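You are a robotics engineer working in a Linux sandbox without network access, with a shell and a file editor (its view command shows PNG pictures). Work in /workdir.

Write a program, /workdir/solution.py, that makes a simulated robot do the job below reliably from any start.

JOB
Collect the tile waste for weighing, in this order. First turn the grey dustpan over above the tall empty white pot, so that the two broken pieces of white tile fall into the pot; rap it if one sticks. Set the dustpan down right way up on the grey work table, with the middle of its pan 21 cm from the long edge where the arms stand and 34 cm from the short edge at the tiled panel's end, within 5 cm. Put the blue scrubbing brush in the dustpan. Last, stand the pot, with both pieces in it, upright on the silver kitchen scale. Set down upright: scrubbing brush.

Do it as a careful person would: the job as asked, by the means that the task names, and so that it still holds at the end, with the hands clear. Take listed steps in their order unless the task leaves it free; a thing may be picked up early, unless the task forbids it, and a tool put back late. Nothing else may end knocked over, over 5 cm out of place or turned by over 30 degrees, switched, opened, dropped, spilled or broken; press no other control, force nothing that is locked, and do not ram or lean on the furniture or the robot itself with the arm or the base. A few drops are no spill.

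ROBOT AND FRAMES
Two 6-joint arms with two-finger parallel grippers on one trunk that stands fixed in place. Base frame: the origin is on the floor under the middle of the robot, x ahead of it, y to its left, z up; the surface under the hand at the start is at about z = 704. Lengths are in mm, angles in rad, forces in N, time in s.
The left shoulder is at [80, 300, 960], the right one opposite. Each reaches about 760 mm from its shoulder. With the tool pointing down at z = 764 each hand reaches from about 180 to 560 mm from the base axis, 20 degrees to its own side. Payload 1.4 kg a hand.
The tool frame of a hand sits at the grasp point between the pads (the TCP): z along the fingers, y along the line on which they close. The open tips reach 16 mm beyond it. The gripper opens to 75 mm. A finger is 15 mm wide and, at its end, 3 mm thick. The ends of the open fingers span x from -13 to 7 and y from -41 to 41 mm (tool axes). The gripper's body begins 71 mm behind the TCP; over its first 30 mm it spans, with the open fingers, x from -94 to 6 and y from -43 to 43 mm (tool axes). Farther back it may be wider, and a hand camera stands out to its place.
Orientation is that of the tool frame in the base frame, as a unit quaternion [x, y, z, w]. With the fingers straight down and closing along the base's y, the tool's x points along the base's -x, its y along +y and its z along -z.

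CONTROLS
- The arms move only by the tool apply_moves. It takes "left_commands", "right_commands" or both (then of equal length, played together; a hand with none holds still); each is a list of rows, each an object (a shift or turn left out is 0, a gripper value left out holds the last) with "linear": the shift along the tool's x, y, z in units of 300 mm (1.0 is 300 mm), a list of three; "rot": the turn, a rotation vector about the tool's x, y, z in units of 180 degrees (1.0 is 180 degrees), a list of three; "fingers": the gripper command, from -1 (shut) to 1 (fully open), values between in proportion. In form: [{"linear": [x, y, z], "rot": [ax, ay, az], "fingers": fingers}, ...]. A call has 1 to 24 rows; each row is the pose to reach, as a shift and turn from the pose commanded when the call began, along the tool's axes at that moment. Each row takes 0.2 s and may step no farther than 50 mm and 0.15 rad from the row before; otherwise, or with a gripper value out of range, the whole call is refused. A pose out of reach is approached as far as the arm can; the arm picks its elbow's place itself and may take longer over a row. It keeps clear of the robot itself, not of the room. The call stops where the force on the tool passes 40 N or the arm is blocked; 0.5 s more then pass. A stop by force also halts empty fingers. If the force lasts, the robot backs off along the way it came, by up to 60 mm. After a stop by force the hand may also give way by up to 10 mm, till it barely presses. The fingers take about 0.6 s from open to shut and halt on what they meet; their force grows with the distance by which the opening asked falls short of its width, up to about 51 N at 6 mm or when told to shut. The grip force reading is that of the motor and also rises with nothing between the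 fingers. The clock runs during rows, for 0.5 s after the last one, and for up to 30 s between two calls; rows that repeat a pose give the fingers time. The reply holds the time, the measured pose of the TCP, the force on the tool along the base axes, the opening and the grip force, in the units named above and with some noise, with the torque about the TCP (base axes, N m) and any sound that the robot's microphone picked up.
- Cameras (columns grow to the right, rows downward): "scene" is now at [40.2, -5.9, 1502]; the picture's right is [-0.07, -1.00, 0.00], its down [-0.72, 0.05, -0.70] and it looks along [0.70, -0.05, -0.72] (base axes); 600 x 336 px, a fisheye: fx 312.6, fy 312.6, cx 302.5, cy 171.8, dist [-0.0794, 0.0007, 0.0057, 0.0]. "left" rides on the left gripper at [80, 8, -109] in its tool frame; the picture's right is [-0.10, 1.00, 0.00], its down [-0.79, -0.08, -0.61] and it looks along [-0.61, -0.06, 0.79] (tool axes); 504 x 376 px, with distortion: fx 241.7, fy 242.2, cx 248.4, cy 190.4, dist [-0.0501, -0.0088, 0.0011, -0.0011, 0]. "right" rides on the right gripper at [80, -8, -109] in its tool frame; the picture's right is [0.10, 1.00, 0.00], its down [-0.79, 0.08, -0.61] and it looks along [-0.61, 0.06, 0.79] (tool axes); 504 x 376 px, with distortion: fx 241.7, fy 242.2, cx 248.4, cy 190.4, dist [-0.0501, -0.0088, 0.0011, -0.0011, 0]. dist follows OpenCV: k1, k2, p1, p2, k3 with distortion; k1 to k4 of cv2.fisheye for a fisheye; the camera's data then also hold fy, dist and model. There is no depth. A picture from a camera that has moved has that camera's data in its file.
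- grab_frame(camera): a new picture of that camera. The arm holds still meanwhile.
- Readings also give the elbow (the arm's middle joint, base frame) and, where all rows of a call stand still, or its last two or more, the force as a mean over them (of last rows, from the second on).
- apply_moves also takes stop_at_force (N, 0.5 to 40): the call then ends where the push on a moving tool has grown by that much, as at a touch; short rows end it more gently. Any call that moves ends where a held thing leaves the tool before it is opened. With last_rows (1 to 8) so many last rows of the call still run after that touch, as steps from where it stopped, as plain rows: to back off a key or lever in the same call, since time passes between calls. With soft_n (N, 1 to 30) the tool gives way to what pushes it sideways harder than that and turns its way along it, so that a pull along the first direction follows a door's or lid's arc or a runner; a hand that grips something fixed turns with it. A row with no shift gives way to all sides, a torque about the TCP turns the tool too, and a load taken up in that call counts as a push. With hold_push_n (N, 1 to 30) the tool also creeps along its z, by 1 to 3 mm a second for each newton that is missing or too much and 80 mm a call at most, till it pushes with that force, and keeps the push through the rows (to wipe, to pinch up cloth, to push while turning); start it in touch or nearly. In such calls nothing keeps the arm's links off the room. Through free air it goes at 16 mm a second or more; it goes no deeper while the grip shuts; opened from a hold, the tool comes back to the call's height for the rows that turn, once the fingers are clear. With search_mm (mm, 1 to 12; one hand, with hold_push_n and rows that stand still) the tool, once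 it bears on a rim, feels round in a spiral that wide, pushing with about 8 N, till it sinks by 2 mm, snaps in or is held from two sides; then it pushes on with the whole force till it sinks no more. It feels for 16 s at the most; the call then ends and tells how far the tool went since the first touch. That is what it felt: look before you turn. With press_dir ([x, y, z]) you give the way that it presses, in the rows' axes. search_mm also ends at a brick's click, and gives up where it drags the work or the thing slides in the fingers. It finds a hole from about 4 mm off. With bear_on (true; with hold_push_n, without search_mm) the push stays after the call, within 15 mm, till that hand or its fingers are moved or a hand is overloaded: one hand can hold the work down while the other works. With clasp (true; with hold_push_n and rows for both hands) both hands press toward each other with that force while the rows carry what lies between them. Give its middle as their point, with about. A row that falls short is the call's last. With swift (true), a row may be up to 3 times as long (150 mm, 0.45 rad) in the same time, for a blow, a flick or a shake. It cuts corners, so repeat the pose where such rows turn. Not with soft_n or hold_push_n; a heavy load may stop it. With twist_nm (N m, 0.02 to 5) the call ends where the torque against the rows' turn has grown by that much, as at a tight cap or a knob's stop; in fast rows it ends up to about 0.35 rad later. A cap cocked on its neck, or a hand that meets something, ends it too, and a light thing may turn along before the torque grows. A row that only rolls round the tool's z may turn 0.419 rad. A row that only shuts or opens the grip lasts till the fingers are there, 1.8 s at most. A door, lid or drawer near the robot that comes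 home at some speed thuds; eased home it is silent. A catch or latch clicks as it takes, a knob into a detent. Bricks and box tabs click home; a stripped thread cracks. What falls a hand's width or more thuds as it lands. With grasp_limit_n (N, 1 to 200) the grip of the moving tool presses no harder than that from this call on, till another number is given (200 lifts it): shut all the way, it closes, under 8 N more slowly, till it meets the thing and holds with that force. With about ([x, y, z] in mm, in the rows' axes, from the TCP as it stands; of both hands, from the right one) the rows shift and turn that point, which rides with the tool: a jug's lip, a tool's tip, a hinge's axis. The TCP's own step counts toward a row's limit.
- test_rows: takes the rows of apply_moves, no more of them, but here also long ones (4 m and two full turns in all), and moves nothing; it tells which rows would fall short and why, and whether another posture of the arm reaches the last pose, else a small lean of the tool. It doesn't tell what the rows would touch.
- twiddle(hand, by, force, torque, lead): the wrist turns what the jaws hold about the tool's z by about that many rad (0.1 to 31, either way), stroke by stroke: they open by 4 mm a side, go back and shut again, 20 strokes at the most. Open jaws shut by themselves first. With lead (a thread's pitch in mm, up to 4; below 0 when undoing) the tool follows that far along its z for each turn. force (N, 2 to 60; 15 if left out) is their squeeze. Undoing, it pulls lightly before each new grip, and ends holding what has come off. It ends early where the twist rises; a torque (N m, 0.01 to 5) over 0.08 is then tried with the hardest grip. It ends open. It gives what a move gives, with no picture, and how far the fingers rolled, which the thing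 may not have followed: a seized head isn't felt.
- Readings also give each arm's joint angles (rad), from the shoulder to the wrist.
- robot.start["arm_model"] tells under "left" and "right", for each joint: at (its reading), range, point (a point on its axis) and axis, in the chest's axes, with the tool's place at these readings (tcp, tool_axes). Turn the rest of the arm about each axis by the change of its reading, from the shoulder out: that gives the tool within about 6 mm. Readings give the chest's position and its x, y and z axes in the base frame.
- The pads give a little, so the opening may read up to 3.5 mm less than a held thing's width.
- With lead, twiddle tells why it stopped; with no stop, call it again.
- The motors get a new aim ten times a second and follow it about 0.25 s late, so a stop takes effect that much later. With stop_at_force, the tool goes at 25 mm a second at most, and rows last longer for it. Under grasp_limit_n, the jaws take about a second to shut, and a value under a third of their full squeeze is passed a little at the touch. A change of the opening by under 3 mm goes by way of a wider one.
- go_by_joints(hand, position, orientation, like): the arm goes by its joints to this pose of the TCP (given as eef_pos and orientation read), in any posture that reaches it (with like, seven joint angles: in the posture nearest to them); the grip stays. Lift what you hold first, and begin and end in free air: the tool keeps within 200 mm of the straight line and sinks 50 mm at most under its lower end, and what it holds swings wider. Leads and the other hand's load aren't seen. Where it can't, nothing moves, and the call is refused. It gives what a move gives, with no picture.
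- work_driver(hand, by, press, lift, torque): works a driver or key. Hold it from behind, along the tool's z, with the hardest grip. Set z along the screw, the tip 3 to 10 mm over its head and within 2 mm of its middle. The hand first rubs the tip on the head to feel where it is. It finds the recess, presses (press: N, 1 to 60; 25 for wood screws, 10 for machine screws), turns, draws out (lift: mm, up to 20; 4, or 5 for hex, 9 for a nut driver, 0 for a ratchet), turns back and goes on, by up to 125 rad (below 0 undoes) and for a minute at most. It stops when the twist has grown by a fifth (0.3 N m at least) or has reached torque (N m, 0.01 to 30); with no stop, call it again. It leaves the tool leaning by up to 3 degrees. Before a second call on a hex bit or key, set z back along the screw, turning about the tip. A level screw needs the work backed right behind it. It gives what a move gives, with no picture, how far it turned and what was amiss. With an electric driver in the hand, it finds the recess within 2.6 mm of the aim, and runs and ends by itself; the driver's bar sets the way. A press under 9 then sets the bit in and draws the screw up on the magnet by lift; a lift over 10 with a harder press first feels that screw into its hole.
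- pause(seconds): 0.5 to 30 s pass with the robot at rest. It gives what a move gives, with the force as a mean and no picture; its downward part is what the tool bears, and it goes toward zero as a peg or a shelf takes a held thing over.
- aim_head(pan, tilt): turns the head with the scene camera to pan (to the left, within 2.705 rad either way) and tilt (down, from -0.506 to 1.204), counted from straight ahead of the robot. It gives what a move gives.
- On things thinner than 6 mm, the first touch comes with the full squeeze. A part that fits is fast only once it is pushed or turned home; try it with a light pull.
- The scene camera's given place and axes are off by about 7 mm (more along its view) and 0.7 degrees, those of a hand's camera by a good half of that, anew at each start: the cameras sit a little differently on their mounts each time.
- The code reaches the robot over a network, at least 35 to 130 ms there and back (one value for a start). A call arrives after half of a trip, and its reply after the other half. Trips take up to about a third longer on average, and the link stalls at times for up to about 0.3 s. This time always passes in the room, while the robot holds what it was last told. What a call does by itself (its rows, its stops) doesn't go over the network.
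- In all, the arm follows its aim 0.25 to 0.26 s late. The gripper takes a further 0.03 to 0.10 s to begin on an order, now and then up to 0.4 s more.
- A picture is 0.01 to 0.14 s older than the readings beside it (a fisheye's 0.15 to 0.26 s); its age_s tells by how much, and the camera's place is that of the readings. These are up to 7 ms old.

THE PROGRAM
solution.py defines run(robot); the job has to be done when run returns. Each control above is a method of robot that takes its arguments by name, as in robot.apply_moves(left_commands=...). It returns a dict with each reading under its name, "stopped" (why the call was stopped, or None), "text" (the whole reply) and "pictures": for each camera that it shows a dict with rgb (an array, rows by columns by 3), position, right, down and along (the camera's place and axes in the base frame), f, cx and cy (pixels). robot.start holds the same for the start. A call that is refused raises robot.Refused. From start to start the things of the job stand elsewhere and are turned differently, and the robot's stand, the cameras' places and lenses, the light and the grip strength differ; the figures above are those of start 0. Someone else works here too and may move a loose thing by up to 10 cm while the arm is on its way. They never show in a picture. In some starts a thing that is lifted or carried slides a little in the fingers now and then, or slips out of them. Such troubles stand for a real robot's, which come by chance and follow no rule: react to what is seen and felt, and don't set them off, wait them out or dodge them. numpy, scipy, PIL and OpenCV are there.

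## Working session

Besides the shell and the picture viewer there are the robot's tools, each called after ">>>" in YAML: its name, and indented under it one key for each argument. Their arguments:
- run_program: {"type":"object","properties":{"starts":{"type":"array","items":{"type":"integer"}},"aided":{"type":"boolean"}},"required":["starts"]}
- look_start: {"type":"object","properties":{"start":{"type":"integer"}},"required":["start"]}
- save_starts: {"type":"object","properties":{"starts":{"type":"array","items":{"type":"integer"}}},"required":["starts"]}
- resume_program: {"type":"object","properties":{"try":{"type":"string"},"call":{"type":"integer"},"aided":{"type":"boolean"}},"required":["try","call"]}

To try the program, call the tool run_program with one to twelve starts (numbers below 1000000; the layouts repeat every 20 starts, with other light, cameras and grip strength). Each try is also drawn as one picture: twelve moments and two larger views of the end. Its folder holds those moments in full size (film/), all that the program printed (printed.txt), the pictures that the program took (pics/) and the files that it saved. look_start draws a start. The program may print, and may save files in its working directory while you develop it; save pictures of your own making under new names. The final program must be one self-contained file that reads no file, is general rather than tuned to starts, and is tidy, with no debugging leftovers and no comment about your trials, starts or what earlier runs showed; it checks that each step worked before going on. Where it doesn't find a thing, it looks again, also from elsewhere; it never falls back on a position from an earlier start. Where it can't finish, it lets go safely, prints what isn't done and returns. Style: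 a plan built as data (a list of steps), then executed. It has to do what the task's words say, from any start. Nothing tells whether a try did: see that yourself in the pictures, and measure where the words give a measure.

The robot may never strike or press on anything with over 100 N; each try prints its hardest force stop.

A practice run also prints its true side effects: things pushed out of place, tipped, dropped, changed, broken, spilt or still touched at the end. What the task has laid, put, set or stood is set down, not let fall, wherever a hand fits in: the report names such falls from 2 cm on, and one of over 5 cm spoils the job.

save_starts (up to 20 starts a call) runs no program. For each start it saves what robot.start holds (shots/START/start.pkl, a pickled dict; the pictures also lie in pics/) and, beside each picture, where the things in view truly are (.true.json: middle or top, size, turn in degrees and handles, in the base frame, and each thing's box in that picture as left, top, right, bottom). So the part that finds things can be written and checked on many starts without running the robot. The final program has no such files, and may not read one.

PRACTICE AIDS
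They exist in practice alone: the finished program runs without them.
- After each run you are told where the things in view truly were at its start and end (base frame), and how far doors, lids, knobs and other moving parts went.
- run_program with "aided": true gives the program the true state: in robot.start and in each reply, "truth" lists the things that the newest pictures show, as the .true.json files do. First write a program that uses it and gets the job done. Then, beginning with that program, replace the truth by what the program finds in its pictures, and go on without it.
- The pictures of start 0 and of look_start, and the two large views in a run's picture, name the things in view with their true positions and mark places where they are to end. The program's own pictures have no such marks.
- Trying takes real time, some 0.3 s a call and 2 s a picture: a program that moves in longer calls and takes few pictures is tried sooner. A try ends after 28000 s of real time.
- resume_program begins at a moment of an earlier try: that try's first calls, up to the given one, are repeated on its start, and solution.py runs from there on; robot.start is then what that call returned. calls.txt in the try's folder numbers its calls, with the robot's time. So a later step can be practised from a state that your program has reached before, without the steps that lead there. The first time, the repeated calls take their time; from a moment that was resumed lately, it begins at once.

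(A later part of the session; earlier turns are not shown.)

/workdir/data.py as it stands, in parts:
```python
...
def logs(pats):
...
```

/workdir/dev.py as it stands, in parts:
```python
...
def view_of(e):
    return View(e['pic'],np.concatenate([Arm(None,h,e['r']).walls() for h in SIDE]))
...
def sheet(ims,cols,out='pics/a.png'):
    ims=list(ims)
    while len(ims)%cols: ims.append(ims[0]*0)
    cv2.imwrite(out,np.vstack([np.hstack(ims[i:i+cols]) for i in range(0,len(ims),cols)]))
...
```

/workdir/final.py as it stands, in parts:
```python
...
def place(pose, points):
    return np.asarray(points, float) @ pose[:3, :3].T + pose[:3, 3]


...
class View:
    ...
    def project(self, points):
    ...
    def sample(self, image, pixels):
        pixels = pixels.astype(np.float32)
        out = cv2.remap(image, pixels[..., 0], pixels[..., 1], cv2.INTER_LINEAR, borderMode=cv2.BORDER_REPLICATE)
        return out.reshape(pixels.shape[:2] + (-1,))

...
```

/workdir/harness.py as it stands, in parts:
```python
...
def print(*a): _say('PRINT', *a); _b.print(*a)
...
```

```bash
cd /workdir && cat p5_job.py
```

```text
# ---------------------------------------------------------------- the work place

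@dataclass
class Thing:
    xs: tuple                 # where on the table to look for it
    ys: tuple
    yaws: range
    sure: float               # the least quality of a true fit in the scene camera
    sure_near: float = 0.0    # and in a hand's camera
    widths: tuple = ()        # what the fingers read when they hold it
    opening: float = 0.0      # of the fingers, on the way to it and from it
    clearance: float = 0.0    # the rise that takes the fingers clear of it
    alike: tuple = ()         # turns after which it looks much the same from afar


THINGS = {
    "table": Thing((160, 440), (380, 700), range(-20, 21, 2), 0.6),
    "dustpan": Thing((330, 720), (-250, 480), range(-180, 180, 6), 0.58, 0.6, (1.2, 7), 44, 65),
    "brush": Thing((240, 720), (-100, 640), range(-180, 180, 10), 0.36, 0.4, (12, 34), 66, 60, (180,)),
    "pot": Thing((300, 720), (-620, 300), range(1), 0.4, 0.42, (1.5, 9), 48, 75),
    "scale": Thing((260, 680), (-620, 100), range(-90, 90, 6), 0.55),
}
HEAD_AIM = {"pan": 0.0, "tilt": 1.1}


class Places(dict):
    """The poses of the things that have been found, as the scene camera has them."""

    def __missing__(self, name):
        raise Mishap(f"the {name} is not to be seen")


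class Job:
    """The robot and what it has found out."""

    def __init__(self, robot):
        self.robot, self.readings = robot, dict(robot.aim_head(**HEAD_AIM))
        self.left, self.right = self.arms = [Arm(robot, hand, self.readings) for hand in SIDE]
        self.poses, self.eye_error, self.table_views = Places(), None, []
        self.pieces, self.turns, self.emptied, self.pot_brought = [], 0, False, False

    def look(self, camera):
        picture = self.robot.grab_frame(camera=camera)["pictures"][camera]
        view = View(picture, np.concatenate([arm.walls() for arm in self.arms]))
        if camera == "scene":
            view.eye[2] -= self.eye_error or 0
        return view

    def find(self, view, name):
        """The pose of a thing anywhere on the table, or None."""
        thing, shape, fits = THINGS[name], SHAPES[name], []
        guesses = candidates(view, shape, thing.xs, thing.ys, thing.yaws)
        guesses += [guesses[0] @ turn(yaw) for yaw in thing.alike]
        if name in self.poses:
            guesses.append(self.poses[name])
        for guess in guesses:
            covariance = doubt(guess, (6, 6, 2), (0.4, 0.4, 3)) + (0 if view.fisheye else doubt(guess, 12, 3, view.eye))
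            pose, quality = fit(view, shape, guess, covariance)
            fits.append((quality * min(1, view.share(shape, pose) / 0.45), pose))
        quality, pose = max(fits, key=lambda f: f[0])
        return upright(pose) if quality > (thing.sure if view.fisheye else 0.58) else None

    def search(self, name):
        """Look for a thing from elsewhere: with the head turned, then with each hand's camera."""
        for pan in (0.4, -0.4):
            self.robot.aim_head(pan=pan, tilt=0.85)
            pose = self.find(self.look("scene"), name)
            self.robot.aim_head(**HEAD_AIM)
            if pose is not None:
                return pose
        for arm in self.arms if THINGS[name].sure_near else ():
            arm.look_out()
            pose = self.find(self.look(arm.hand), name)
            arm.park()
            if pose is not None:
                return on_table(*pose[:2, 3], yaw_of(pose))
        return None

    def survey(self):
        """Swing both arms aside and find everything anew."""
        self.right.park()
        self.left.park()
        view = self.look("scene")
        if self.eye_error is None:
            pan = self.find(view, "dustpan")
            if pan is not None:
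                self.eye_error = fit(view, SHAPES["dustpan"], pan, doubt(pan, 12, (0.6, 0.6, 2)))[0][2, 3] - TABLE_Z
                view.eye[2] -= self.eye_error
        bare = view
        for name in THINGS:
            if name == "table" and name in self.poses:
                continue
            pose = self.find(bare if name == "scale" else view, name)
            pose = self.search(name) if pose is None else pose
            if pose is None:
                self.poses.pop(name, None)
            else:
                self.poses[name], bare = pose, bare.behind(SHAPES[name], pose)
        self.table_views[1:] = [bare]
        return view

    def review(self):
        """See how the job stands."""
        if self.left.load == "dustpan":
            view, pan = self.sight_load(self.left), self.left.load_pose
        else:
            view, pan = self.survey(), self.poses["dustpan"]
        if not self.emptied:
            self.pieces = pieces_in(view, pan)
            self.emptied = self.turns > 0 and not self.pieces

    def pick(self, arm, name, grasp, stations):
        """Close in through the stations, looking at each, and take hold; all poses are in the thing's frame."""
        thing, seen = THINGS[name], self.poses[name]
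        arm.fingers(thing.opening)
        first = seen @ stations[0]
        arm.move(arm.gateway(), shift(z=max(0, 860 - first[2, 3])) @ first, mm=45, degrees=8)
        mm, degrees = (14, 14, 8), 3.0
        for station in stations + [grasp]:
            for _ in range(4):
                target = righted(seen, grasp) @ station
                arm.move(target, mm=20)
                arm.settle(target, tries=3 if station is grasp else 1)
                covariance = doubt(seen, mm, (0, 0, degrees)) + doubt(seen, 0, degrees, arm.tool[:3, 3])
                pose = unspun(name, fit_near(self.look(arm.hand), name, seen, covariance), seen)
                off = apart(seen @ grasp, pose @ grasp)[0]
                seen, (mm, degrees) = pose, (5, 1.5) if station is stations[0] else (4, 0.8)
                if off < (5 if station is grasp else 25):
                    break
        arm.fingers(0)
        if not thing.widths[0] < arm.opening < thing.widths[1]:
            raise Mishap(f"the fingers missed the {name}")
        arm.load, arm.grasp = name, inv(righted(seen, grasp)) @ arm.tool
        arm.bias = twist_between(self.poses[name] @ arm.grasp, arm.tool)

    def sight_load(self, arm):
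        """See with the scene camera where the load truly is."""
        view, shape, guess = self.look("scene"), SHAPES[arm.load], arm.load_pose
        if view.share(shape, guess) < 0.25:
            return view
        for mm, degrees in ((9, 3.5), (16, 9)):
            pose, quality = fit(view, shape, guess, doubt(guess, (mm, mm, 0.6 * mm), degrees, arm.tool[:3, 3]))
            if quality > THINGS[arm.load].sure:
                arm.bias = twist_between(unspun(arm.load, pose, guess) @ arm.grasp, arm.tool)
                return view
        raise Mishap(f"the {arm.load} has shifted in the fingers")

    def aim(self, arm, target):
        """See where the load is, and whether the thing it is bound for still stands where it stood."""
        view = self.sight_load(arm).behind(SHAPES[arm.load], arm.load_pose)
        shape, guess = SHAPES[target], self.poses[target]
        if view.share(shape, guess) > 0.3:
            pose, quality = fit(view, shape, guess, doubt(guess, (8, 8, 1), (0.3, 0.3, 1)))
            if quality < THINGS[target].sure:
                pose = self.find(view, target)
            if pose is None or apart(pose, guess)[0] > 130:
                raise Mishap(f"the {target} is not where it was")
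            self.poses[target] = upright(pose)

    def aim_near(self, arm, target):
        """See with the hand's camera how the load lies in the fingers, and where the thing beneath it is."""
        view, tool = self.look(arm.hand), arm.tool
        guess = tool @ inv(arm.grasp)
        load = fit_near(view, arm.load, guess, doubt(guess, 5, 4, tool[:3, 3]))
        guess = tool @ inv(twisted(tool, -arm.bias)) @ self.poses[target]
        pose = fit_near(view.behind(SHAPES[arm.load], load), target, guess, doubt(guess, (22, 22, 14), 4.5, tool[:3, 3]))
        arm.grasp, arm.bias = inv(load) @ tool, twist_between(self.poses[target] @ inv(pose) @ tool, tool)

    def let_go(self):
        """Put back what the hands hold, and take them clear."""
        for arm in self.arms:
            if arm.load:
                home = self.poses[arm.load]
                height = np.clip(arm.load_pose[2, 3] - home[2, 3], 25, POT_HEIGHT + 70)
                arm.carry(shift(z=height) @ home, shift(z=25) @ home, mm=20, degrees=5)
                arm.set_down(home)
            elif arm.opening < 40:
                arm.fingers(45)
            arm.park()


def fit_near(view, name, guess, covariance):
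    """A thing's pose by a hand's camera; if it fits but poorly, it may lean or lie the other way round."""
    pose, quality = fit(view, SHAPES[name], guess, covariance)
    wider = covariance + doubt(guess, 4, 10, place(guess, (0, 0, 40)))
    for yaw in (0, *THINGS[name].alike):
        if quality < 0.6:
            other, better = fit(view, SHAPES[name], guess @ turn(yaw), wider)
            if better > max(quality + 0.1, 0.55):
                pose, quality = other @ turn(-yaw), better
    if quality < THINGS[name].sure_near:
        raise Mishap(f"the {name} is not where it was")
    return pose


def upright(pose):
    return shift(*pose[:3, 3]) @ turn(yaw_of(pose))


def righted(pose, grasp):
    """A thing that leans on something is taken as if it stood upright with the grasp at the same place."""
    if tilt_of(pose) < 12:
        return pose
    return shift(*((pose - upright(pose)) @ grasp)[:3, 3]) @ upright(pose)


def unspun(name, pose, guess):
    """The pot looks alike from all sides, so it keeps the turn it was given."""
    return pose @ turn(yaw_of(inv(pose) @ guess)) if name == "pot" else pose


# ---------------------------------------------------------------- the steps

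PAN_GRASP = shift(-31, 121, 23) @ turn(0, -42) @ DOWN
PAN_STATIONS = [shift(-69, -61, 92) @ PAN_GRASP, shift(-14, 0, 57) @ PAN_GRASP]
POUR_RANGE = 590
SAG = 15


@dataclass
class Tip:
    """A pose of the dustpan over the pot."""
    angles: tuple             # yaw from the arm's bearing, pitch, roll
    height: float             # of the pan's lowest corner above the rim
    pace: float               # degrees a row on the way there
    sighted: bool = False     # checked by the scene camera before going on

    def pose(self, job, spout, lift=0):
        """With this point of the pan over the pot's middle, turned aside as far as the arm's reach demands."""
        pot, (yaw, pitch, roll) = job.poses["pot"], self.angles
        options = []
        for aside in range(-16, 17, 4):
            for steeper in range(-9, 10, 3) if roll > 100 else [0]:
                pan = turn(bearing("left", pot) + yaw + aside, pitch + steeper, roll) @ inv(shift(*spout))
                low = place(pan, SHAPES["dustpan"].walls)[..., 2].min()
                pan = shift(*pot[:3, 3]) @ shift(z=POT_HEIGHT + self.height + lift - low) @ pan
                comfort = min(0.3, ease("left", shift(z=SAG) @ job.left.tool_for(pan)))
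                options.append((comfort - 0.004 * abs(aside) - 0.008 * abs(steeper), pan))
        return max(options, key=lambda option: option[0])[1]


# What lies on the lip slides off as the pan tilts. What the lip's ridge holds back
# gathers at the right wall, and drops from there as the pan turns over.
TILT = [Tip((15, 1, 0), 38, 5, True), Tip((15, 12, 0), 28, 3, True), Tip((15, 30, 0), 16, 1.2), Tip((10, 12, 0), 35, 3)]
GATHER = [Tip((2, 10, 30), 40, 3), Tip((-6, 10, 52), 40, 3, True)]
TURN_OVER = [Tip((-12, 12, 72), 28, 3, True), Tip((-9, 15, 87), 22, 2.5, True), Tip((-4, 18, 96), 20, 1.5),
             Tip((0, 22, 103), 20, 1), Tip((3, 26, 110), 20, 1), Tip((6, 35, 118), 22, 2)]


def pot_grasp(pot):
    """On the right side of the rim, deep and leaning like the wall; in the frame of a pot with no yaw."""
    return turn(bearing("right", pot) - 8) @ shift(0, -62, 94) @ turn(0, 0, 5) @ turn(0, -20) @ DOWN


def lift_pot(job, rise):
    start = job.poses["pot"] = shift(*job.poses["pot"][:3, 3])
    grasp = pot_grasp(start)
    job.pick(job.right, "pot", grasp, [shift(0, 25, 135) @ grasp, shift(z=75) @ grasp])
    job.right.carry(shift(z=rise + 10) @ start, mm=12)
    job.right.settle(job.right.tool_for(shift(z=rise) @ start), 6, 3, 1)


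def pot_at(job, position):
    """The held pot's pose at this place, turned with the arm's bearing."""
    spot = shift(*position)
    return spot @ turn(bearing("right", spot) - bearing("right", job.poses["pot"]))


def pan_goal(job):
    """The pan's frame with the middle of the pan 210 mm from the long edge and 340 mm from the short one."""
    return job.poses["table"] @ shift(210, -340) @ shift(-10)


def gap(points, pose, xs, ys):
    """The distance of points from a rectangle in the pose's frame."""
    local = place(inv(pose), points)[..., :2]
    return norm(local - np.clip(local, (xs[0], ys[0]), (xs[1], ys[1])), axis=-1)


def pan_gap(points, pan):
    return np.minimum(gap(points, pan, (-80, 133), (-122, 122)), gap(points, pan, (-209, -80), (-12, 12)))


def pour_distance(position):
    return norm(from_shoulder("left", position)[:2])


def bring_pot_near(job):
    arm, start = job.right, job.poses["pot"][:3, 3]
    spots = start + box(range(-160, 41, 5), range(-60, 161, 5), [0])
    ways = start + np.linspace(0.3, 1, 8)[:, None, None] * (spots - start)
    room = np.min([pan_gap(ways, job.poses["dustpan"]).min(0), pan_gap(spots, pan_goal(job)),
                   gap(spots, job.poses["scale"], (-110, 110), (-85, 85)),
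                   place(inv(job.poses["table"]), spots)[:, 0] + 24], 0) - POT_RADIUS
    excess = np.array([max(0, pour_distance(s) - POUR_RANGE + 25) for s in spots])
    spot = spots[np.argmin(excess + 3 * np.maximum(0, 28 - room) + 0.1 * norm(spots - start, axis=1))]
    lift_pot(job, 20)
    spot = pot_at(job, spot)
    arm.carry(shift(z=20) @ spot, mm=20)
    job.sight_load(arm)
    arm.settle(arm.tool_for(shift(z=20) @ spot), 3, 2, 2)
    arm.set_down(spot)
    job.poses["pot"], job.pot_brought = spot, True


def pot_is_near(job):
    return job.emptied or pour_distance(job.poses["pot"][:3, 3]) < POUR_RANGE + 35 * job.pot_brought


def lift_pan(job, height):
    arm = job.left
    job.pick(arm, "dustpan", PAN_GRASP, PAN_STATIONS)
    arm.move(shift(10, 0, 55) @ twisted(arm.tool, np.radians([0, 0, 0, -6, -3, 0])), mm=12)
    arm.carry(shift(z=height) @ job.poses["dustpan"], mm=25)


def tip_pan(job, tips, spout):
    arm = job.left
    for tip in tips:
        arm.carry(tip.pose(job, spout), degrees=tip.pace)
        if tip.sighted:
            job.aim(arm, "pot")
            arm.settle(arm.tool_for(tip.pose(job, spout)), 5, 2, 2)


def empty_pan(job):
    arm = job.left
    if not arm.load:
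        lift_pan(job, POT_HEIGHT + 45)
    job.aim(arm, "pot")
    foremost = job.pieces[0] if job.pieces else (0, -36, 0)
    tip_pan(job, TILT, (150, foremost[1] - 4, 0))
    tip_pan(job, GATHER, (88, -122, 10))
    gathered = pieces_in(job.sight_load(arm), arm.load_pose)
    spout = (np.mean(gathered or [(63, 0, 0)], 0)[0] + 25, -122, 42)
    tip_pan(job, TURN_OVER, spout)
    if job.turns:
        arm.rap()
    job.turns += 1
    back = [tip.pose(job, spout, min(8 * k, 25)) for k, tip in enumerate((GATHER + TURN_OVER)[::-1])]
    arm.carry(*back[1:], TILT[0].pose(job, (150, -80, 0), 25), mm=35, degrees=6)


def pan_is_empty(job):
    return job.emptied


def place_pan(job):
    arm, goal = job.left, pan_goal(job)
    if not arm.load:
        lift_pan(job, 40)
    arm.carry(shift(z=arm.load_pose[2, 3] - TABLE_Z) @ goal, mm=35, degrees=7)
    job.sight_load(arm)
    arm.carry(shift(z=30) @ goal, mm=20)
    job.sight_load(arm)
    arm.settle(arm.tool_for(shift(z=25) @ goal), 4, 2, 2)
    arm.set_down(goal)
    job.poses["dustpan"] = goal


def pan_is_placed(job):
    return job.emptied and not job.left.load and apart(job.poses["dustpan"], pan_goal(job))[0] < 28


def brush_way(brush, grasp, spot):
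    """Up, round the way the wrist can turn, and then endways over the pan's wall."""
    lifted, swing = shift(z=80) @ brush, yaw_of(spot @ grasp @ DOWN) - yaw_of(brush @ grasp @ DOWN)
    return [lifted, lifted @ turn(swing / 2), lifted @ turn(swing), shift(z=80) @ spot]


def best_brush_way(brush, pan):
    """The grasp and the place in the pan that the left arm finds easiest."""
    options = []
    for flip, lean, roll in product((0, 180), range(-30, 31, 15), range(-24, 25, 12)):
        grasp = shift(-10, 0, 71) @ turn(flip, lean, roll) @ DOWN
        for across, skew in product((90, -90), range(-32, 33, 16)):
            spot = pan @ shift(6, 0, 3) @ turn(across + skew)
            way = [pose @ grasp for pose in brush_way(brush, grasp, spot) + [spot]]
            comfort = min(0.3, *(ease("left", pose) for pose in route(way, 80, 25)))
            fuss = 0.002 * (abs(lean) + abs(skew)) + 0.005 * abs(roll) + 0.001 * apart(*way[:2])[1]
            options.append((comfort - fuss, grasp, spot))
    return max(options, key=lambda option: option[0])[1:]


def place_brush(job):
    arm, brush = job.left, job.poses["brush"]
    grasp, spot = best_brush_way(brush, job.poses["dustpan"])
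    job.pick(arm, "brush", grasp, [shift(z=85) @ grasp, shift(z=45) @ grasp])
    way = brush_way(brush, grasp, spot)
    arm.carry(way[0], mm=15)
    arm.carry(*way[1:], degrees=7)
    job.aim_near(arm, "dustpan")
    arm.settle(arm.tool_for(shift(z=65) @ spot), 4, 2, 2)
    arm.set_down(spot)
    job.poses["brush"] = spot


def brush_is_in_pan(job):
    ends = place(job.poses["brush"], [(-75, 0, 0), (75, 0, 0)])
    return gap(ends, job.poses["dustpan"], (-75, 95), (-118, 118)).max() == 0


def scale_middle(job):
    return place(job.poses["scale"], (18, 0, SCALE_HEIGHT))


def weigh_pot(job):
    arm = job.right
    lift_pot(job, 45)
    job.aim(arm, "scale")
    arm.carry(shift(z=30) @ pot_at(job, scale_middle(job)), mm=20)
    job.aim(arm, "scale")
    spot = pot_at(job, scale_middle(job))
    arm.settle(arm.tool_for(shift(z=30) @ spot), 3, 2, 2)
    arm.set_down(spot)
    job.poses["pot"] = spot


def pot_is_on_scale(job):
    return norm((job.poses["pot"][:3, 3] - scale_middle(job))[:2]) < 28


@dataclass(frozen=True)
class Step:
    title: str
    do: Callable
    is_done: Callable


PLAN = [
    Step("bring the pot within the left arm's range", bring_pot_near, pot_is_near),
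    Step("turn the dustpan over above the pot", empty_pan, pan_is_empty),
    Step("set the dustpan down at its place", place_pan, pan_is_placed),
    Step("put the brush in the dustpan", place_brush, brush_is_in_pan),
    Step("stand the pot on the scale", weigh_pot, pot_is_on_scale),
]
TRIES = 8


def run(robot):
    """After every step and every mishap, look again and take the first step that is not done or was broken off."""
    job, to_do, begun, troubled, tries = Job(robot), list(PLAN), None, False, Counter()
    while to_do and tries[to_do[0]] < TRIES:
        try:
            if troubled:
                job.let_go()
            job.review()
            to_do, troubled = list(PLAN), False
            while to_do and to_do[0] is not begun and to_do[0].is_done(job):
                to_do.pop(0)
            if to_do:
                begun = to_do[0]
                begun.do(job)
                begun = None
        except Mishap as mishap:
            print(f"Trouble: {mishap}.")
            troubled = True
        tries.update(to_do[:1])
    if to_do:
        with suppress(Mishap):
            job.let_go()
        print("Not done:", "; ".join(step.title for step in to_do))
    elif new_pieces_on(job.poses["table"], *job.table_views):
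        print("Not done: a piece of tile lies on the table, not in the pot")
    else:
        print("Done.")
```

```bash
cd /workdir && cat harness.py chk.py pourstat.py ed.py dev.py exp2.py; ls runs | tail -30; ls runs/032_start166; cat runs/032_start166/printed.txt | tail -40
```

```text
# ---- development harness
import pickle as _pk, sys as _sys, builtins as _b
np.set_printoptions(precision=1, suppress=True, linewidth=200)
_L = []; _K = {}; _J = [None]; _aim = {}
def _say(*a): _b.print(re.sub(r'(?<=\S) +', ' ', re.sub(r'\.(?=[ \]])', '', ' '.join(map(str, a)))).replace('[ ', '['), file=open('full.txt', 'a'))
def print(*a): _say('PRINT', *a); _b.print(*a)
def _who():
    f, out = _sys._getframe(2), []
    while f:
        n = f.f_code.co_name
        if n == '_run': break
        if n[0] not in '_<' and n not in ('send', 'run', 'look'): out.append(n)
        f = f.f_back
    return '/'.join(out[::-1][-4:]) if 'run' else ''
def _note(r):
    t = r.get('truth') or []
    if isinstance(t, dict): t = t['things']
    out = {}
    for x in t:
        n = x['name'] + (' top' if 'top' in x else '')
        if n == 'broken tile piece': n = 'tri' if x['size'][0] > 80 else 'quad'
        out[n] = x
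    _K.update(out); return out
from scipy.optimize import least_squares as _lsq
def _pan6(t, guess):
    d = t['dustpan']; c = np.array(d['centre']); h = np.array(d['handles'][0]); top = t.get('dustpan top'); k = np.array([1, 1, 1, .01, .01, .01])
    def res(x):
        T = twisted(guess, x * k)
        r = [place(T, (-38, 0, 32)) - c, place(T, (-156, 0, 49)) - h, [2 * (tilt_of(T) - d['tilt'])], x[3:] * .02]
        if top: r.append(place(T, (0, 0, 5)) - top['top'])
        return np.concatenate(r)
    return twisted(guess, _lsq(res, np.full(6, .01)).x * k)
def _pourlog(t, r):
    if 'dustpan' not in t or _J[0] is None or _J[0].left.load != 'dustpan': return
    H = frame(r['left_eef_pos'], Rotation.from_quat(r['left_orientation']).as_matrix())
    T = _pan6(t, H @ inv(_J[0].left.grasp)); rim = np.array(_K['mixing pot']['centre']) + (0, 0, 65); e = Rotation.from_matrix(T[:3, :3]).as_euler('ZYX', degrees=True)
    Y = turn(-e[0])
    _say('      TRUE pan', e, 'corner', place(Y, place(T, (133, -122, 1)) - rim).round(), *[f"{n} in pan {place(inv(T), t[n]['centre']).round()} pot {place(Y, t[n]['centre'] - rim).round()}" for n in ('tri', 'quad') if n in t])
_init = Job.__init__
def _i(s, *a): _J[0] = s; _init(s, *a)
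Job.__init__ = _i
class _Spy:
    def __init__(s, robot): s._r = robot; s.start = robot.start; s.Refused = robot.Refused; s.read = dict(robot.start); _note(robot.start)
    def __getattr__(s, n):
        def _call(**kw):
            r = getattr(s._r, n)(**kw); t = _note(r)
            if n == 'grab_frame':
                c = kw['camera']
                _L.append(dict(cam=c, pic=r['pictures'][c], truth=t, tag=_who(), fits=[], r={k: v for k, v in s.read.items() if k not in ('pictures', 'truth', 'arm_model')}))
                _say('  PIC', len(_L) - 1, c, _who(), ' | '.join(f"{k[-6:]} {np.array(t[k]['centre'])} t{t[k].get('tilt')}" for k in ('dustpan', 'mixing pot', 'scrubbing brush', 'tri', 'quad') if k in t))
            else:
                s.read.update(r)
                if n == 'apply_moves':
                    h = 'left' if 'left_commands' in kw else 'right'; rows = kw[h + '_commands']
                    R = Rotation.from_quat(r[h + '_orientation']) * Rotation.from_euler('y', 180, degrees=True)
                    H = frame(r[h + '_eef_pos'], Rotation.from_quat(r[h + '_orientation']).as_matrix()); m = re.search(r"arm can: rows? (\d+)", r['text']); row = rows[int(m.group(1)) - 1 if m else -1]
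                    _aim[h] = H if r['stopped'] or h not in _aim else _aim[h] @ frame(np.array(row.get('linear', [0] * 3)) * 300, Rotation.from_rotvec(np.array(row.get('rot', [0] * 3)) * np.pi).as_matrix())
                    lag = twist_between(H, _aim[h]) * np.r_[1, 1, 1, 57.3, 57.3, 57.3]
                    extra = [l for l in r['text'].split('\n') if any(w in l for w in ('sound', 'hear', 'short', 'reach'))]
                    _say(f"{r['time_s']:6.1f}", h[0], _who(), len(rows), np.array(r[h + '_eef_pos']), R.as_euler('ZYX', degrees=True), 'w', r[h + '_gripper_width'], 'F', np.array(r[h + '_wrist_force']).round(), 'lag', lag.round(), 'ease %.2f %.2f' % (ease(h, H), ease(h, _aim[h])), r['stopped'] or '', *extra)
                    if 'empty_pan' in _who() or 'tip_pan' in _who(): _pourlog(t, r)
            return r
        return _call
_fit = fit
def fit(view, shape, guess, covariance):
    T, q = _fit(view, shape, guess, covariance)
    n = [k for k in SHAPES if SHAPES[k] is shape][0]
    _L[-1]['fits'].append((n, guess, covariance, T, q)); _L[-1]['eye'] = view.eye.copy(); _L[-1]['blockers'] = view.blockers
    if 'find' not in _who(): _say('    fit', n, 'q %.2f sh %.2f' % (q, view.share(shape, T)), T[:3, 3], Rotation.from_matrix(T[:3, :3]).as_euler('ZYX', degrees=True), 'moved', (T - guess)[:3, 3], '%.1f' % apart(T, guess)[1])
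    return T, q
_find = Job.find
def _f(s, view, name, *a, **k):
    T = _find(s, view, name, *a, **k)
    _say('    find', name, None if T is None else (T[:3, 3], round(yaw_of(T))), sorted([round(float(f[4]), 2) for f in _L[-1]['fits'] if f[0] == name])[::-1][:5]); return T
Job.find = _f
_pin = pieces_in
def pieces_in(view, pan):
    p = _pin(view, pan); _L[-1]['pan'] = pan; _say('    pieces', np.array(p).round().tolist()); return p
_run = run
def run(robot):
    try: _run(_Spy(robot))
    finally: _pk.dump(_L, open('log.pkl', 'wb'))
import pickle,glob,sys,re,numpy as np
np.set_printoptions(precision=0,suppress=True)
for r in sorted(sum([glob.glob('runs/'+p+'*') for p in sys.argv[1:]],[])):
    try: L=pickle.load(open(r+'/log.pkl','rb'))
    except Exception as e: print(r,'no log'); continue
    K={};P={}
    for e in L:
        K.update(e['truth'])
        for n in('tri','quad'):
            if n in e['truth'] and 'mixing pot' in K: P[n]=np.array(K[n]['centre'])-K['mixing pot']['centre']
    txt=open(r+'/full.txt').read()
    tr=[l[6:].replace('Trouble: the ','') for l in txt.split('\n') if l.startswith('PRINT')]
    lows={n:min([float(m) for m in re.findall(r'fit %s q (\S+)'%n,txt)] or [9]) for n in('dustpan','pot','brush','scale')}
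    s=r[5:]
    if K:
        g=np.array(K['work table front strip top']['top'])+(70,270,5)
        inp={n:('in' if np.hypot(*p[:2])<60 and p[2]<20 else str(p)) for n,p in P.items()}
        s+=f" {inp.get('tri')} {inp.get('quad')} pan{(K['dustpan top']['top']-g)[:2]} br{np.array(K['scrubbing brush']['centre'])-K['dustpan top']['top']}t{K['scrubbing brush'].get('tilt')} pot{np.array(K['mixing pot']['centre'])-K['kitchen scale pan top']['top']}"
    print(s,'q',*lows.values(),'reach',txt.count('out of reach'),'|',*tr)
import glob,re,sys,numpy as np
rows=[]
for r in sorted(sum([glob.glob('runs/'+p+'*') for p in sys.argv[1:]],[])):
    try: L=open(r+'/full.txt').read().split('\n')
    except: continue
    S=[]; q=None
    for i,l in enumerate(L):
        m=re.search(r'TRUE pan \[(.*?)\] corner \[(.*?)\]',l)
        if not m: continue
        e,c=[np.array(g.split(),float) for g in m.groups()]
        k=re.search(r'quad in pan \[(.*?)\] pot \[(.*?)\]',l)
        k=[np.array(g.split(),float) for g in k.groups()] if k else None
        if k and abs(k[0][2])<20 and e[2]>45: q=k[0]
        S.append((e,c,'thud' in L[i-1],q,k))
    T=[j for j,s in enumerate(S) if s[2] and s[0][2]>60]
    if not T: print(r[5:],'no thud'); continue
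    j=T[0]; a,b=S[j-1],S[j]; q=b[3]
    print(r[5:],'roll %.0f-%.0f pitch %.0f'%(a[0][2],b[0][2],b[0][1]),'corner',((a[1]+b[1])/2).round(),'quad',q,'qx %.0f'%((a[1][0]+b[1][0])/2-(133-q[0])*.95+33*.32))
def sub(f, a, b):
    s = open(f).read(); assert s.count(a) == 1, (f, a, s.count(a)); open(f, 'w').write(s.replace(a, b))
def cut(f, a, b, new):
    s = open(f).read(); i = s.index(a); j = s.index(b, i + 1) if b else len(s); open(f, 'w').write(s[:i] + new + s[j:])
exec(''.join(open(f).read() for f in ('p1_geometry.py','p2_models.py','p3_vision.py','p4_arms.py','p5_job.py')))
from data import logs
import time
np.set_printoptions(precision=1,suppress=True,linewidth=200)
def tool(r,h): return frame(r[h+'_eef_pos'],Rotation.from_quat(r[h+'_orientation']).as_matrix())
def view_of(e):
    return View(e['pic'],np.concatenate([Arm(None,h,e['r']).walls() for h in SIDE]))
def true_pose(e,n):
    t=e['known']
    if n=='dustpan': d=t['dustpan']; return on_table(*d['centre'][:2],d['yaw'])@shift(38)
    if n=='pot': return on_table(*t['mixing pot']['centre'][:2])
    if n=='brush': d=t['scrubbing brush']; return on_table(*d['centre'][:2],d['yaw'])
    if n=='scale': d=t['kitchen scale pan top']; return on_table(*d['top'][:2],d['yaw']+90)@shift(-18)
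    if n=='table': d=t['work table front strip top']['top']; return on_table(d[0]-140,d[1]+610)
def draw(v,items,scale=1,crop=None,flip=False,walls=False):
    im=cv2.resize(v.rgb[:,:,::-1].astype('u1'),None,fx=scale,fy=scale,interpolation=cv2.INTER_CUBIC)
    if walls:
        for t in v.blockers:
            for a,b in((0,1),(1,2),(2,0)):
                P=np.linspace(t[a],t[b],20); P=P[(P-v.eye)@v.axes[:,2]>10]
                for u in (v.project(P)+.5)*scale: cv2.circle(im,tuple(np.clip(u,-9,9999).astype(int)),0,(0,255,255),-1)
    for n,T,col in items:
        p=place(T,SHAPES[n].edges(place(inv(T),v.eye),5 if v.fisheye else 3)[0]); p=p[v.shows(p)]
        for u in (v.project(p)+.5)*scale: cv2.circle(im,tuple(u.astype(int)),1,col,-1)
    if crop: im=im[int(crop[1]*scale):int(crop[3]*scale),int(crop[0]*scale):int(crop[2]*scale)]
    return np.ascontiguousarray(im[::-1,::-1] if flip else im)
def sheet(ims,cols,out='pics/a.png'):
    ims=list(ims)
    while len(ims)%cols: ims.append(ims[0]*0)
    cv2.imwrite(out,np.vstack([np.hstack(ims[i:i+cols]) for i in range(0,len(ims),cols)]))
from scipy.optimize import least_squares
def pan6(t,guess):
    d=t['dustpan']; c=np.array(d['centre']); h=np.array(d['handles'][0]); top=t.get('dustpan top')
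    def res(x):
        T=twisted(guess,x*[1,1,1,.01,.01,.01])
        r=[place(T,(-38,0,32))-c,place(T,(-156,0,49))-h,[2*(tilt_of(T)-d['tilt'])],x[3:]*.02]
        if top: r.append(place(T,(0,0,5))-top['top'])
        return np.concatenate(r)
    return twisted(guess,least_squares(res,np.full(6,.01)).x*[1,1,1,.01,.01,.01])
DOWN=turn(0,180)

# forced troubles: blind scene camera for some finds, slip of the brush at the wall, a rap
_mode = [None]; _cnt = Counter()
_find2 = Job.find
def _blind(s, view, name):
    if _mode[0] == 'blind':
        _cnt[name] += 1
        lim = {'table': 1, 'scale': 2}.get(name, 99)
        if view.fisheye and _cnt[name] <= lim and 'survey' in _who() + _sys._getframe(2).f_code.co_name + _sys._getframe(1).f_code.co_name and len(s.table_views) == 0 and not (name == 'dustpan' and _cnt[name] == 1): return None
    return _find2(s, view, name)
Job.find = _blind
_carry = Arm.carry
def _c(arm, *poses, **k):
    if _mode[0] == 'slip' and arm.load == 'brush' and len(poses) == 3 and _cnt['slip'] < 1:
        _cnt['slip'] += 1; pan = _J[0].poses['dustpan']; off = _rng[0].uniform(-50, 60)
        path = route(list(poses[1:]), 5, 3)
        end = min(path, key=lambda p: abs(place(inv(pan), p[:3, 3])[1] - 122 - off))
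        _carry(arm, *poses[:2], end, **k); print('forced slip', round(off), (place(inv(pan), end[:3, 3])).round())
        arm.load = None; arm.send([{"fingers": arm.opening / 37.5 - .5}] * 2); raise Mishap('the brush left the fingers')
    return _carry(arm, *poses, **k)
Arm.carry = _c
_rng = [None]; _run2 = _run
def _run(robot):
    _rng[0] = np.random.default_rng(int(abs(robot.start['left_eef_pos'][0] * 1000)))
    _mode[0] = MODE
    _run2(robot)
029_start13
029_start15
029_start19
029_start2
029_start21
029_start3
029_start8
030_start141
030_start142
030_start148
031_start143
031_start144
031_start145
031_start146
031_start147
031_start149
031_start150
031_start152
032_start160
032_start161
032_start162
032_start163
032_start164
032_start165
032_start166
032_start167
032_start168
032_start169
032_start170
032_start171
calls.txt
film
film.png
full.txt
log.pkl
pics
printed.txt
solution.py
Not done: a piece of tile lies on the table, not in the pot
```

```bash
cd /workdir && grep -n "TRUE\|thud" runs/032_start166/full.txt | cut -c1-220 | head -60; python3 pourstat.py 028 032; head -5 runs/032_start166/calls.txt; grep -c . runs/032_start166/calls.txt
```

```text
27:      TRUE pan [-0.4 1.5 -3.7] corner [203 151 -94] tri in pan [70 -43 9] pot [140 230 -90] quad in pan [-17 -35 7] pot [53 237 -90]
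29:      TRUE pan [-0.2 0.8 -0.6] corner [203 156 40] tri in pan [69 -43 10] pot [140 236 49] quad in pan [-18 -35 8] pot [53 243 48]
34:      TRUE pan [-26.7 0.4 3 ] corner [-16 -75 32] tri in pan [70 -43 10] pot [-79 3 45] quad in pan [-17 -35 7] pot [-166 12 43]
39:      TRUE pan [-25 2.1 0.2] corner [-18 -79 34] tri in pan [70 -43 9] pot [-81 -0 45] quad in pan [-18 -36 7] pot [-169 7 46]
41:      TRUE pan [-26 1.2 0.1] corner [-14 -87 46] tri in pan [70 -41 9] pot [-76 -6 56] quad in pan [-17 -35 7] pot [-164 0 56]
43:      TRUE pan [-25.2 11.2 -0.7] corner [-10 -84 49] tri in pan [69 -44 9] pot [-71 -6 68] quad in pan [-18 -36 7] pot [-157 2 83]
48:      TRUE pan [-25.3 11.8 -2 ] corner [-11 -86 43] tri in pan [69 -43 9] pot [-72 -6 61] quad in pan [-18 -34 6] pot [-158 2 76]
50:      TRUE pan [-26.1 11.9 1.4] corner [-15 -88 31] tri in pan [70 -43 11] pot [-74 -8 55] quad in pan [-17 -36 9] pot [-160 -1 71]
51:  50.1 l empty_pan/tip_pan/carry/move 16 [452.2 120.5 965.7] [-26.1 -16 0.4] w 2.7 F [-6 2 -6] lag [-3 -13 6 -2 -0 -1] ease 0.39 0.40 heard: thud
52:      TRUE pan [-25.5 28.8 -1.2] corner [-5 -88 32] tri in pan [215 -34 -128] pot [4 -2 -122] quad in pan [65 -38 8] pot [-63 -3 69]
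54:      TRUE pan [-30.1 14 -1.3] corner [-17 -91 29] tri in pan [190 -30 -138] pot [5 -2 -122] quad in pan [64 -38 7] pot [-83 -6 49]
56:      TRUE pan [-35.8 9.7 27.5] corner [40 -3 56] tri in pan [128 -204 -160] pot [5 -1 -122] quad in pan [62 -88 8] pot [-27 24 89]
58:      TRUE pan [-48 12.7 51.9] corner [38 9 30] tri in pan [134 -250 -88] pot [5 -0 -122] quad in pan [63 -88 8] pot [-24 24 76]
63:      TRUE pan [-47.3 11.9 52.1] corner [44 4 22] quad in pan [61 -88 8] pot [-20 20 67]
65:      TRUE pan [-46.7 9.8 52.4] corner [48 5 45] quad in pan [62 -89 9] pot [-18 19 88]
70:      TRUE pan [-52.3 12.6 71.5] corner [43 38 22] quad in pan [62 -90 9] pot [-19 41 70]
74:      TRUE pan [-52.7 12.4 71.6] corner [42 37 26] quad in pan [61 -89 8] pot [-21 41 74]
76:      TRUE pan [-49.6 12.8 87.9] corner [54 47 51] quad in pan [61 -89 8] pot [-8 41 99]
79:      TRUE pan [-49.3 16.4 87.9] corner [44 46 20]
81:      TRUE pan [-44 17 96.3] corner [58 45 31]
82:  71.1 l empty_pan/tip_pan/carry/move 9 [455.8 -98.4 1148 ] [-84.8 21.2 85.8] w 2.7 F [-3 8 -4] lag [-10 -4 9 0 -1 0] ease 0.30 0.25 heard: thud
83:      TRUE pan [-39.7 20.7 103.9] corner [58 45 35]
85:      TRUE pan [-36.2 25.9 112.3] corner [58 47 31]
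87:      TRUE pan [-37 35.4 118.6] corner [54 36 31]
89:      TRUE pan [-29.2 8 11.5] corner [-18 -33 41]
91:      TRUE pan [-26.1 4.8 1.3] corner [-37 -45 43]
028_start123 no thud
028_start125 roll 94-101 pitch 21 corner [40. 30. 30.] quad [ 63. -89.   8.] qx -16
028_start126 roll 95-103 pitch 21 corner [48. 46.  8.] quad [ 64. -88.   8.] qx -7
028_start127 roll 96-103 pitch 24 corner [53. 45. 26.] quad [ 63. -88.   8.] qx -3
028_start128 roll 96-103 pitch 21 corner [45. 42. 18.] quad [ 63. -88.   7.] qx -11
028_start129 roll 96-103 pitch 18 corner [53. 46. 37.] quad [ 63. -90.   8.] qx -3
028_start130 roll 95-102 pitch 19 corner [40. 38. 20.] quad [ 63. -88.   9.] qx -16
028_start131 roll 95-103 pitch 21 corner [44. 44. 16.] quad [ 63. -89.   8.] qx -12
028_start133 roll 96-105 pitch 27 corner [32. 16. 16.] quad [ 63. -90.   7.] qx -24
028_start134 roll 93-102 pitch 21 corner [52. 38. 29.] quad [ 62. -89.   8.] qx -5
028_start135 roll 97-104 pitch 21 corner [48. 44. 32.] quad [ 62. -89.   8.] qx -9
028_start140 no thud
032_start160 roll 99-106 pitch 17 corner [66. 50. 40.] quad [ 62. -90.   8.] qx 9
032_start161 roll 95-102 pitch 18 corner [53. 46. 30.] quad [ 63. -88.   8.] qx -3
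032_start162 roll 94-102 pitch 21 corner [44. 40. 26.] quad [ 64. -88.   9.] qx -11
032_start163 roll 95-103 pitch 21 corner [66. 46. 10.] quad [ 62. -89.   9.] qx 9
032_start164 no thud
032_start165 roll 95-102 pitch 19 corner [42. 31. 40.] quad [ 63. -89.   8.] qx -14
032_start166 roll 96-104 pitch 21 corner [58. 45. 33.] quad [ 61. -89.   8.] qx 0
032_start167 roll 97-104 pitch 19 corner [64. 48. 24.] quad [ 62. -90.   9.] qx 7
032_start168 no thud
032_start169 roll 95-103 pitch 24 corner [31. 40. 15.] quad [ 63. -89.   9.] qx -25
032_start170 roll 94-102 pitch 19 corner [48. 32. 22.] quad [ 69. -87.  12.] qx -2
032_start171 roll 98-106 pitch 26 corner [46. 48. 26.] quad [ 63. -89.   8.] qx -10
1 1.3 s aim_head
2 4.1 s apply_moves
3 7.0 s apply_moves
4 7.1 s grab_frame
5 21.2 s apply_moves
104
```

View /workdir/pics/a.png

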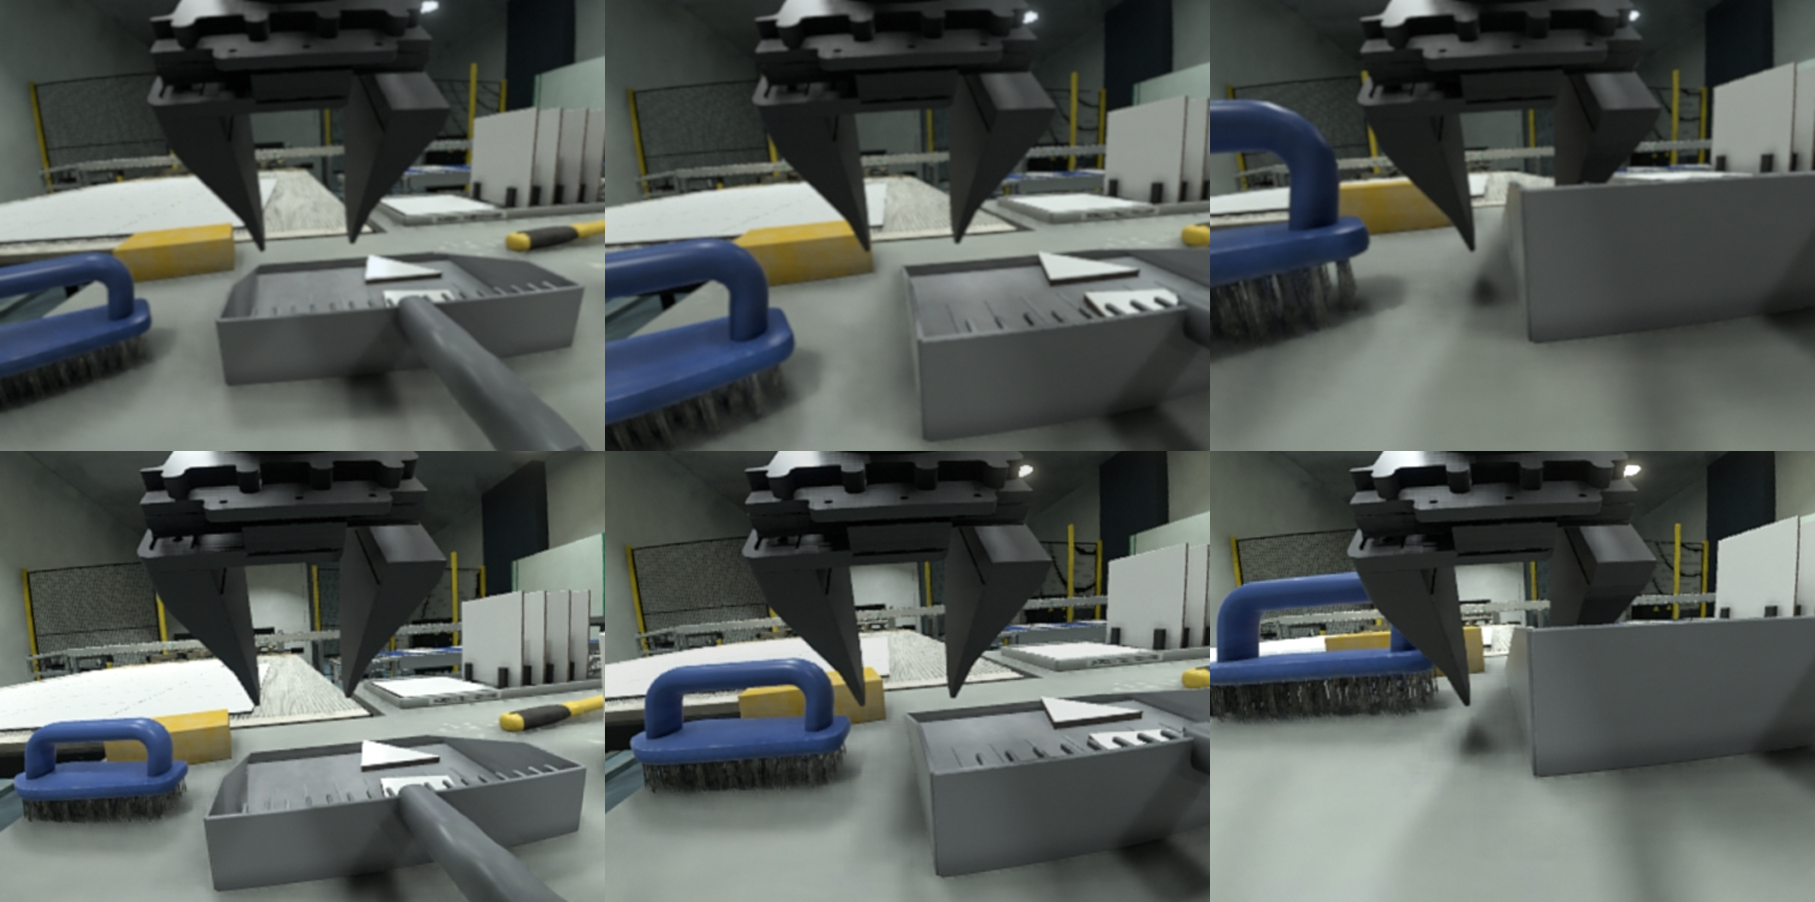

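```bash
cd /workdir && cat x24.py data.py; python3 - <<'E'
import pickle
L=pickle.load(open('runs/032_start166/log.pkl','rb'))
for i,e in enumerate(L):
    if 'quad' in e['truth']: print(i,e['cam'],e['tag'],e['truth']['quad'])
E
```

```text
from dev import *
ims=[]
for e in logs(['032_start166','032_start165','032_start171']):
    if e['cam']=='left' and 'lift_pan' in e['tag']:
        ims.append(draw(view_of(e),[],1.2,flip=True))
sheet(ims[:6],3)
import pickle,glob
def logs(pats):
    for pat in pats:
        for r in sorted(glob.glob('runs/'+pat)):
            try: L=pickle.load(open(r+'/log.pkl','rb'))
            except Exception: continue
            known={}
            for i,e in enumerate(L):
                known={**known,**e['truth']}; e['known']=known; e['id']=r[5:]+':%d'%i; yield e
0 scene review/survey {'name': 'broken tile piece', 'centre': [562.0, 162.0, 711.0], 'size': [70.0, 55.0, 8.0], 'yaw': -90.0, 'tilt': 0, 'foot_top_z': [707.0, 715.0]}
1 left empty_pan/lift_pan/pick {'name': 'broken tile piece', 'centre': [562.0, 162.0, 711.0], 'size': [70.0, 55.0, 8.0], 'yaw': -90.0, 'tilt': 0, 'foot_top_z': [707.0, 715.0]}
2 left empty_pan/lift_pan/pick {'name': 'broken tile piece', 'centre': [562.0, 162.0, 711.0], 'size': [70.0, 55.0, 8.0], 'yaw': -90.0, 'tilt': 0, 'foot_top_z': [707.0, 715.0]}
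3 left empty_pan/lift_pan/pick {'name': 'broken tile piece', 'centre': [562.0, 162.0, 711.0], 'size': [70.0, 55.0, 8.0], 'yaw': -90.0, 'tilt': 0, 'foot_top_z': [707.0, 715.0]}
4 scene empty_pan/aim/sight_load {'name': 'broken tile piece', 'centre': [552.0, 171.0, 882.0], 'size': [70.0, 55.0, 8.0], 'yaw': -90.0, 'tilt': 1, 'foot_top_z': [877.0, 886.0]}
5 scene empty_pan/tip_pan/aim/sight_load {'name': 'broken tile piece', 'centre': [355.0, 13.0, 877.0], 'size': [70.0, 55.0, 8.0], 'yaw': -117.0, 'tilt': 3, 'foot_top_z': [872.0, 883.0]}
6 scene empty_pan/tip_pan/aim/sight_load {'name': 'broken tile piece', 'centre': [357.0, -3.0, 917.0], 'size': [70.0, 55.0, 8.0], 'yaw': -115.0, 'tilt': 11, 'foot_top_z': [908.0, 926.0]}
7 scene empty_pan/tip_pan/aim/sight_load {'name': 'broken tile piece', 'centre': [501.0, -36.0, 910.0], 'size': [70.0, 55.0, 8.0], 'yaw': -133.0, 'tilt': 53, 'foot_top_z': [879.0, 941.0]}
8 scene empty_pan/sight_load {'name': 'broken tile piece', 'centre': [501.0, -44.0, 922.0], 'size': [70.0, 55.0, 8.0], 'yaw': -129.0, 'tilt': 53, 'foot_top_z': [891.0, 952.0]}
9 scene empty_pan/tip_pan/aim/sight_load {'name': 'broken tile piece', 'centre': [520.0, -30.0, 904.0], 'size': [70.0, 55.0, 8.0], 'yaw': -141.0, 'tilt': 72, 'foot_top_z': [870.0, 939.0]}
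11 scene review/sight_load {'name': 'broken tile piece', 'centre': [480.0, -163.0, 718.0], 'size': [70.0, 55.0, 8.0], 'yaw': -77.0, 'tilt': 163, 'foot_top_z': [703.0, 733.0]}
12 scene place_pan/sight_load {'name': 'broken tile piece', 'centre': [480.0, -163.0, 718.0], 'size': [70.0, 55.0, 8.0], 'yaw': -77.0, 'tilt': 163, 'foot_top_z': [703.0, 733.0]}
13 scene place_pan/sight_load {'name': 'broken tile piece', 'centre': [480.0, -163.0, 718.0], 'size': [70.0, 55.0, 8.0], 'yaw': -77.0, 'tilt': 163, 'foot_top_z': [703.0, 733.0]}
14 scene review/survey {'name': 'broken tile piece', 'centre': [480.0, -163.0, 718.0], 'size': [70.0, 55.0, 8.0], 'yaw': -77.0, 'tilt': 163, 'foot_top_z': [703.0, 733.0]}
15 left place_brush/pick {'name': 'broken tile piece', 'centre': [480.0, -163.0, 718.0], 'size': [70.0, 55.0, 8.0], 'yaw': -77.0, 'tilt': 163, 'foot_top_z': [703.0, 733.0]}
16 left place_brush/pick {'name': 'broken tile piece', 'centre': [480.0, -163.0, 718.0], 'size': [70.0, 55.0, 8.0], 'yaw': -77.0, 'tilt': 163, 'foot_top_z': [703.0, 733.0]}
17 left place_brush/pick {'name': 'broken tile piece', 'centre': [480.0, -163.0, 718.0], 'size': [70.0, 55.0, 8.0], 'yaw': -77.0, 'tilt': 163, 'foot_top_z': [703.0, 733.0]}
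18 left place_brush/aim_near {'name': 'broken tile piece', 'centre': [480.0, -163.0, 718.0], 'size': [70.0, 55.0, 8.0], 'yaw': -77.0, 'tilt': 163, 'foot_top_z': [703.0, 733.0]}
19 scene review/survey {'name': 'broken tile piece', 'centre': [480.0, -163.0, 718.0], 'size': [70.0, 55.0, 8.0], 'yaw': -77.0, 'tilt': 163, 'foot_top_z': [703.0, 733.0]}
20 right weigh_pot/lift_pot/pick {'name': 'broken tile piece', 'centre': [480.0, -163.0, 718.0], 'size': [70.0, 55.0, 8.0], 'yaw': -77.0, 'tilt': 163, 'foot_top_z': [703.0, 733.0]}
21 right weigh_pot/lift_pot/pick {'name': 'broken tile piece', 'centre': [480.0, -163.0, 718.0], 'size': [70.0, 55.0, 8.0], 'yaw': -77.0, 'tilt': 163, 'foot_top_z': [703.0, 733.0]}
22 right weigh_pot/lift_pot/pick {'name': 'broken tile piece', 'centre': [480.0, -163.0, 718.0], 'size': [70.0, 55.0, 8.0], 'yaw': -77.0, 'tilt': 163, 'foot_top_z': [703.0, 733.0]}
23 scene weigh_pot/aim/sight_load {'name': 'broken tile piece', 'centre': [479.0, -165.0, 719.0], 'size': [70.0, 55.0, 8.0], 'yaw': -76.0, 'tilt': 163, 'foot_top_z': [703.0, 734.0]}
24 scene weigh_pot/aim/sight_load {'name': 'broken tile piece', 'centre': [479.0, -165.0, 719.0], 'size': [70.0, 55.0, 8.0], 'yaw': -76.0, 'tilt': 163, 'foot_top_z': [703.0, 734.0]}
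25 scene review/survey {'name': 'broken tile piece', 'centre': [479.0, -165.0, 719.0], 'size': [70.0, 55.0, 8.0], 'yaw': -76.0, 'tilt': 163, 'foot_top_z': [703.0, 734.0]}
```

```bash
cd /workdir && cat > x25.py <<'E'
from dev import *
ims=[]
for e in logs(['032_start166','032_start165','032_start171','032_start160']):
    if e['cam']=='scene' and e['id'].split(':')[1] in ('4','5','8') and e['fits']:
        v=view_of(e); v.eye=e['eye']; T=[f[3] for f in e['fits'] if f[0]=='dustpan'][0]
        g=np.stack(np.meshgrid(np.arange(140,-90,-.6),np.arange(40,-130,-.6),[11],indexing='ij'),-1)[:,:,0]
        im=v.sample(v.rgb,v.project(place(T,g)))[...,::-1].clip(0,255).astype('u1').copy()
        for x in range(-80,141,20):
            for y in range(-120,41,20): cv2.circle(im,(int((40-y)/.6),int((140-x)/.6)),1 if x or y else 3,(0,0,255),-1)
        cv2.putText(im,e['id'][9:],(5,15),0,.5,(0,255,0)); ims.append(im)
sheet(ims,6)
E
python3 x25.py
```

```text
(no output)
```

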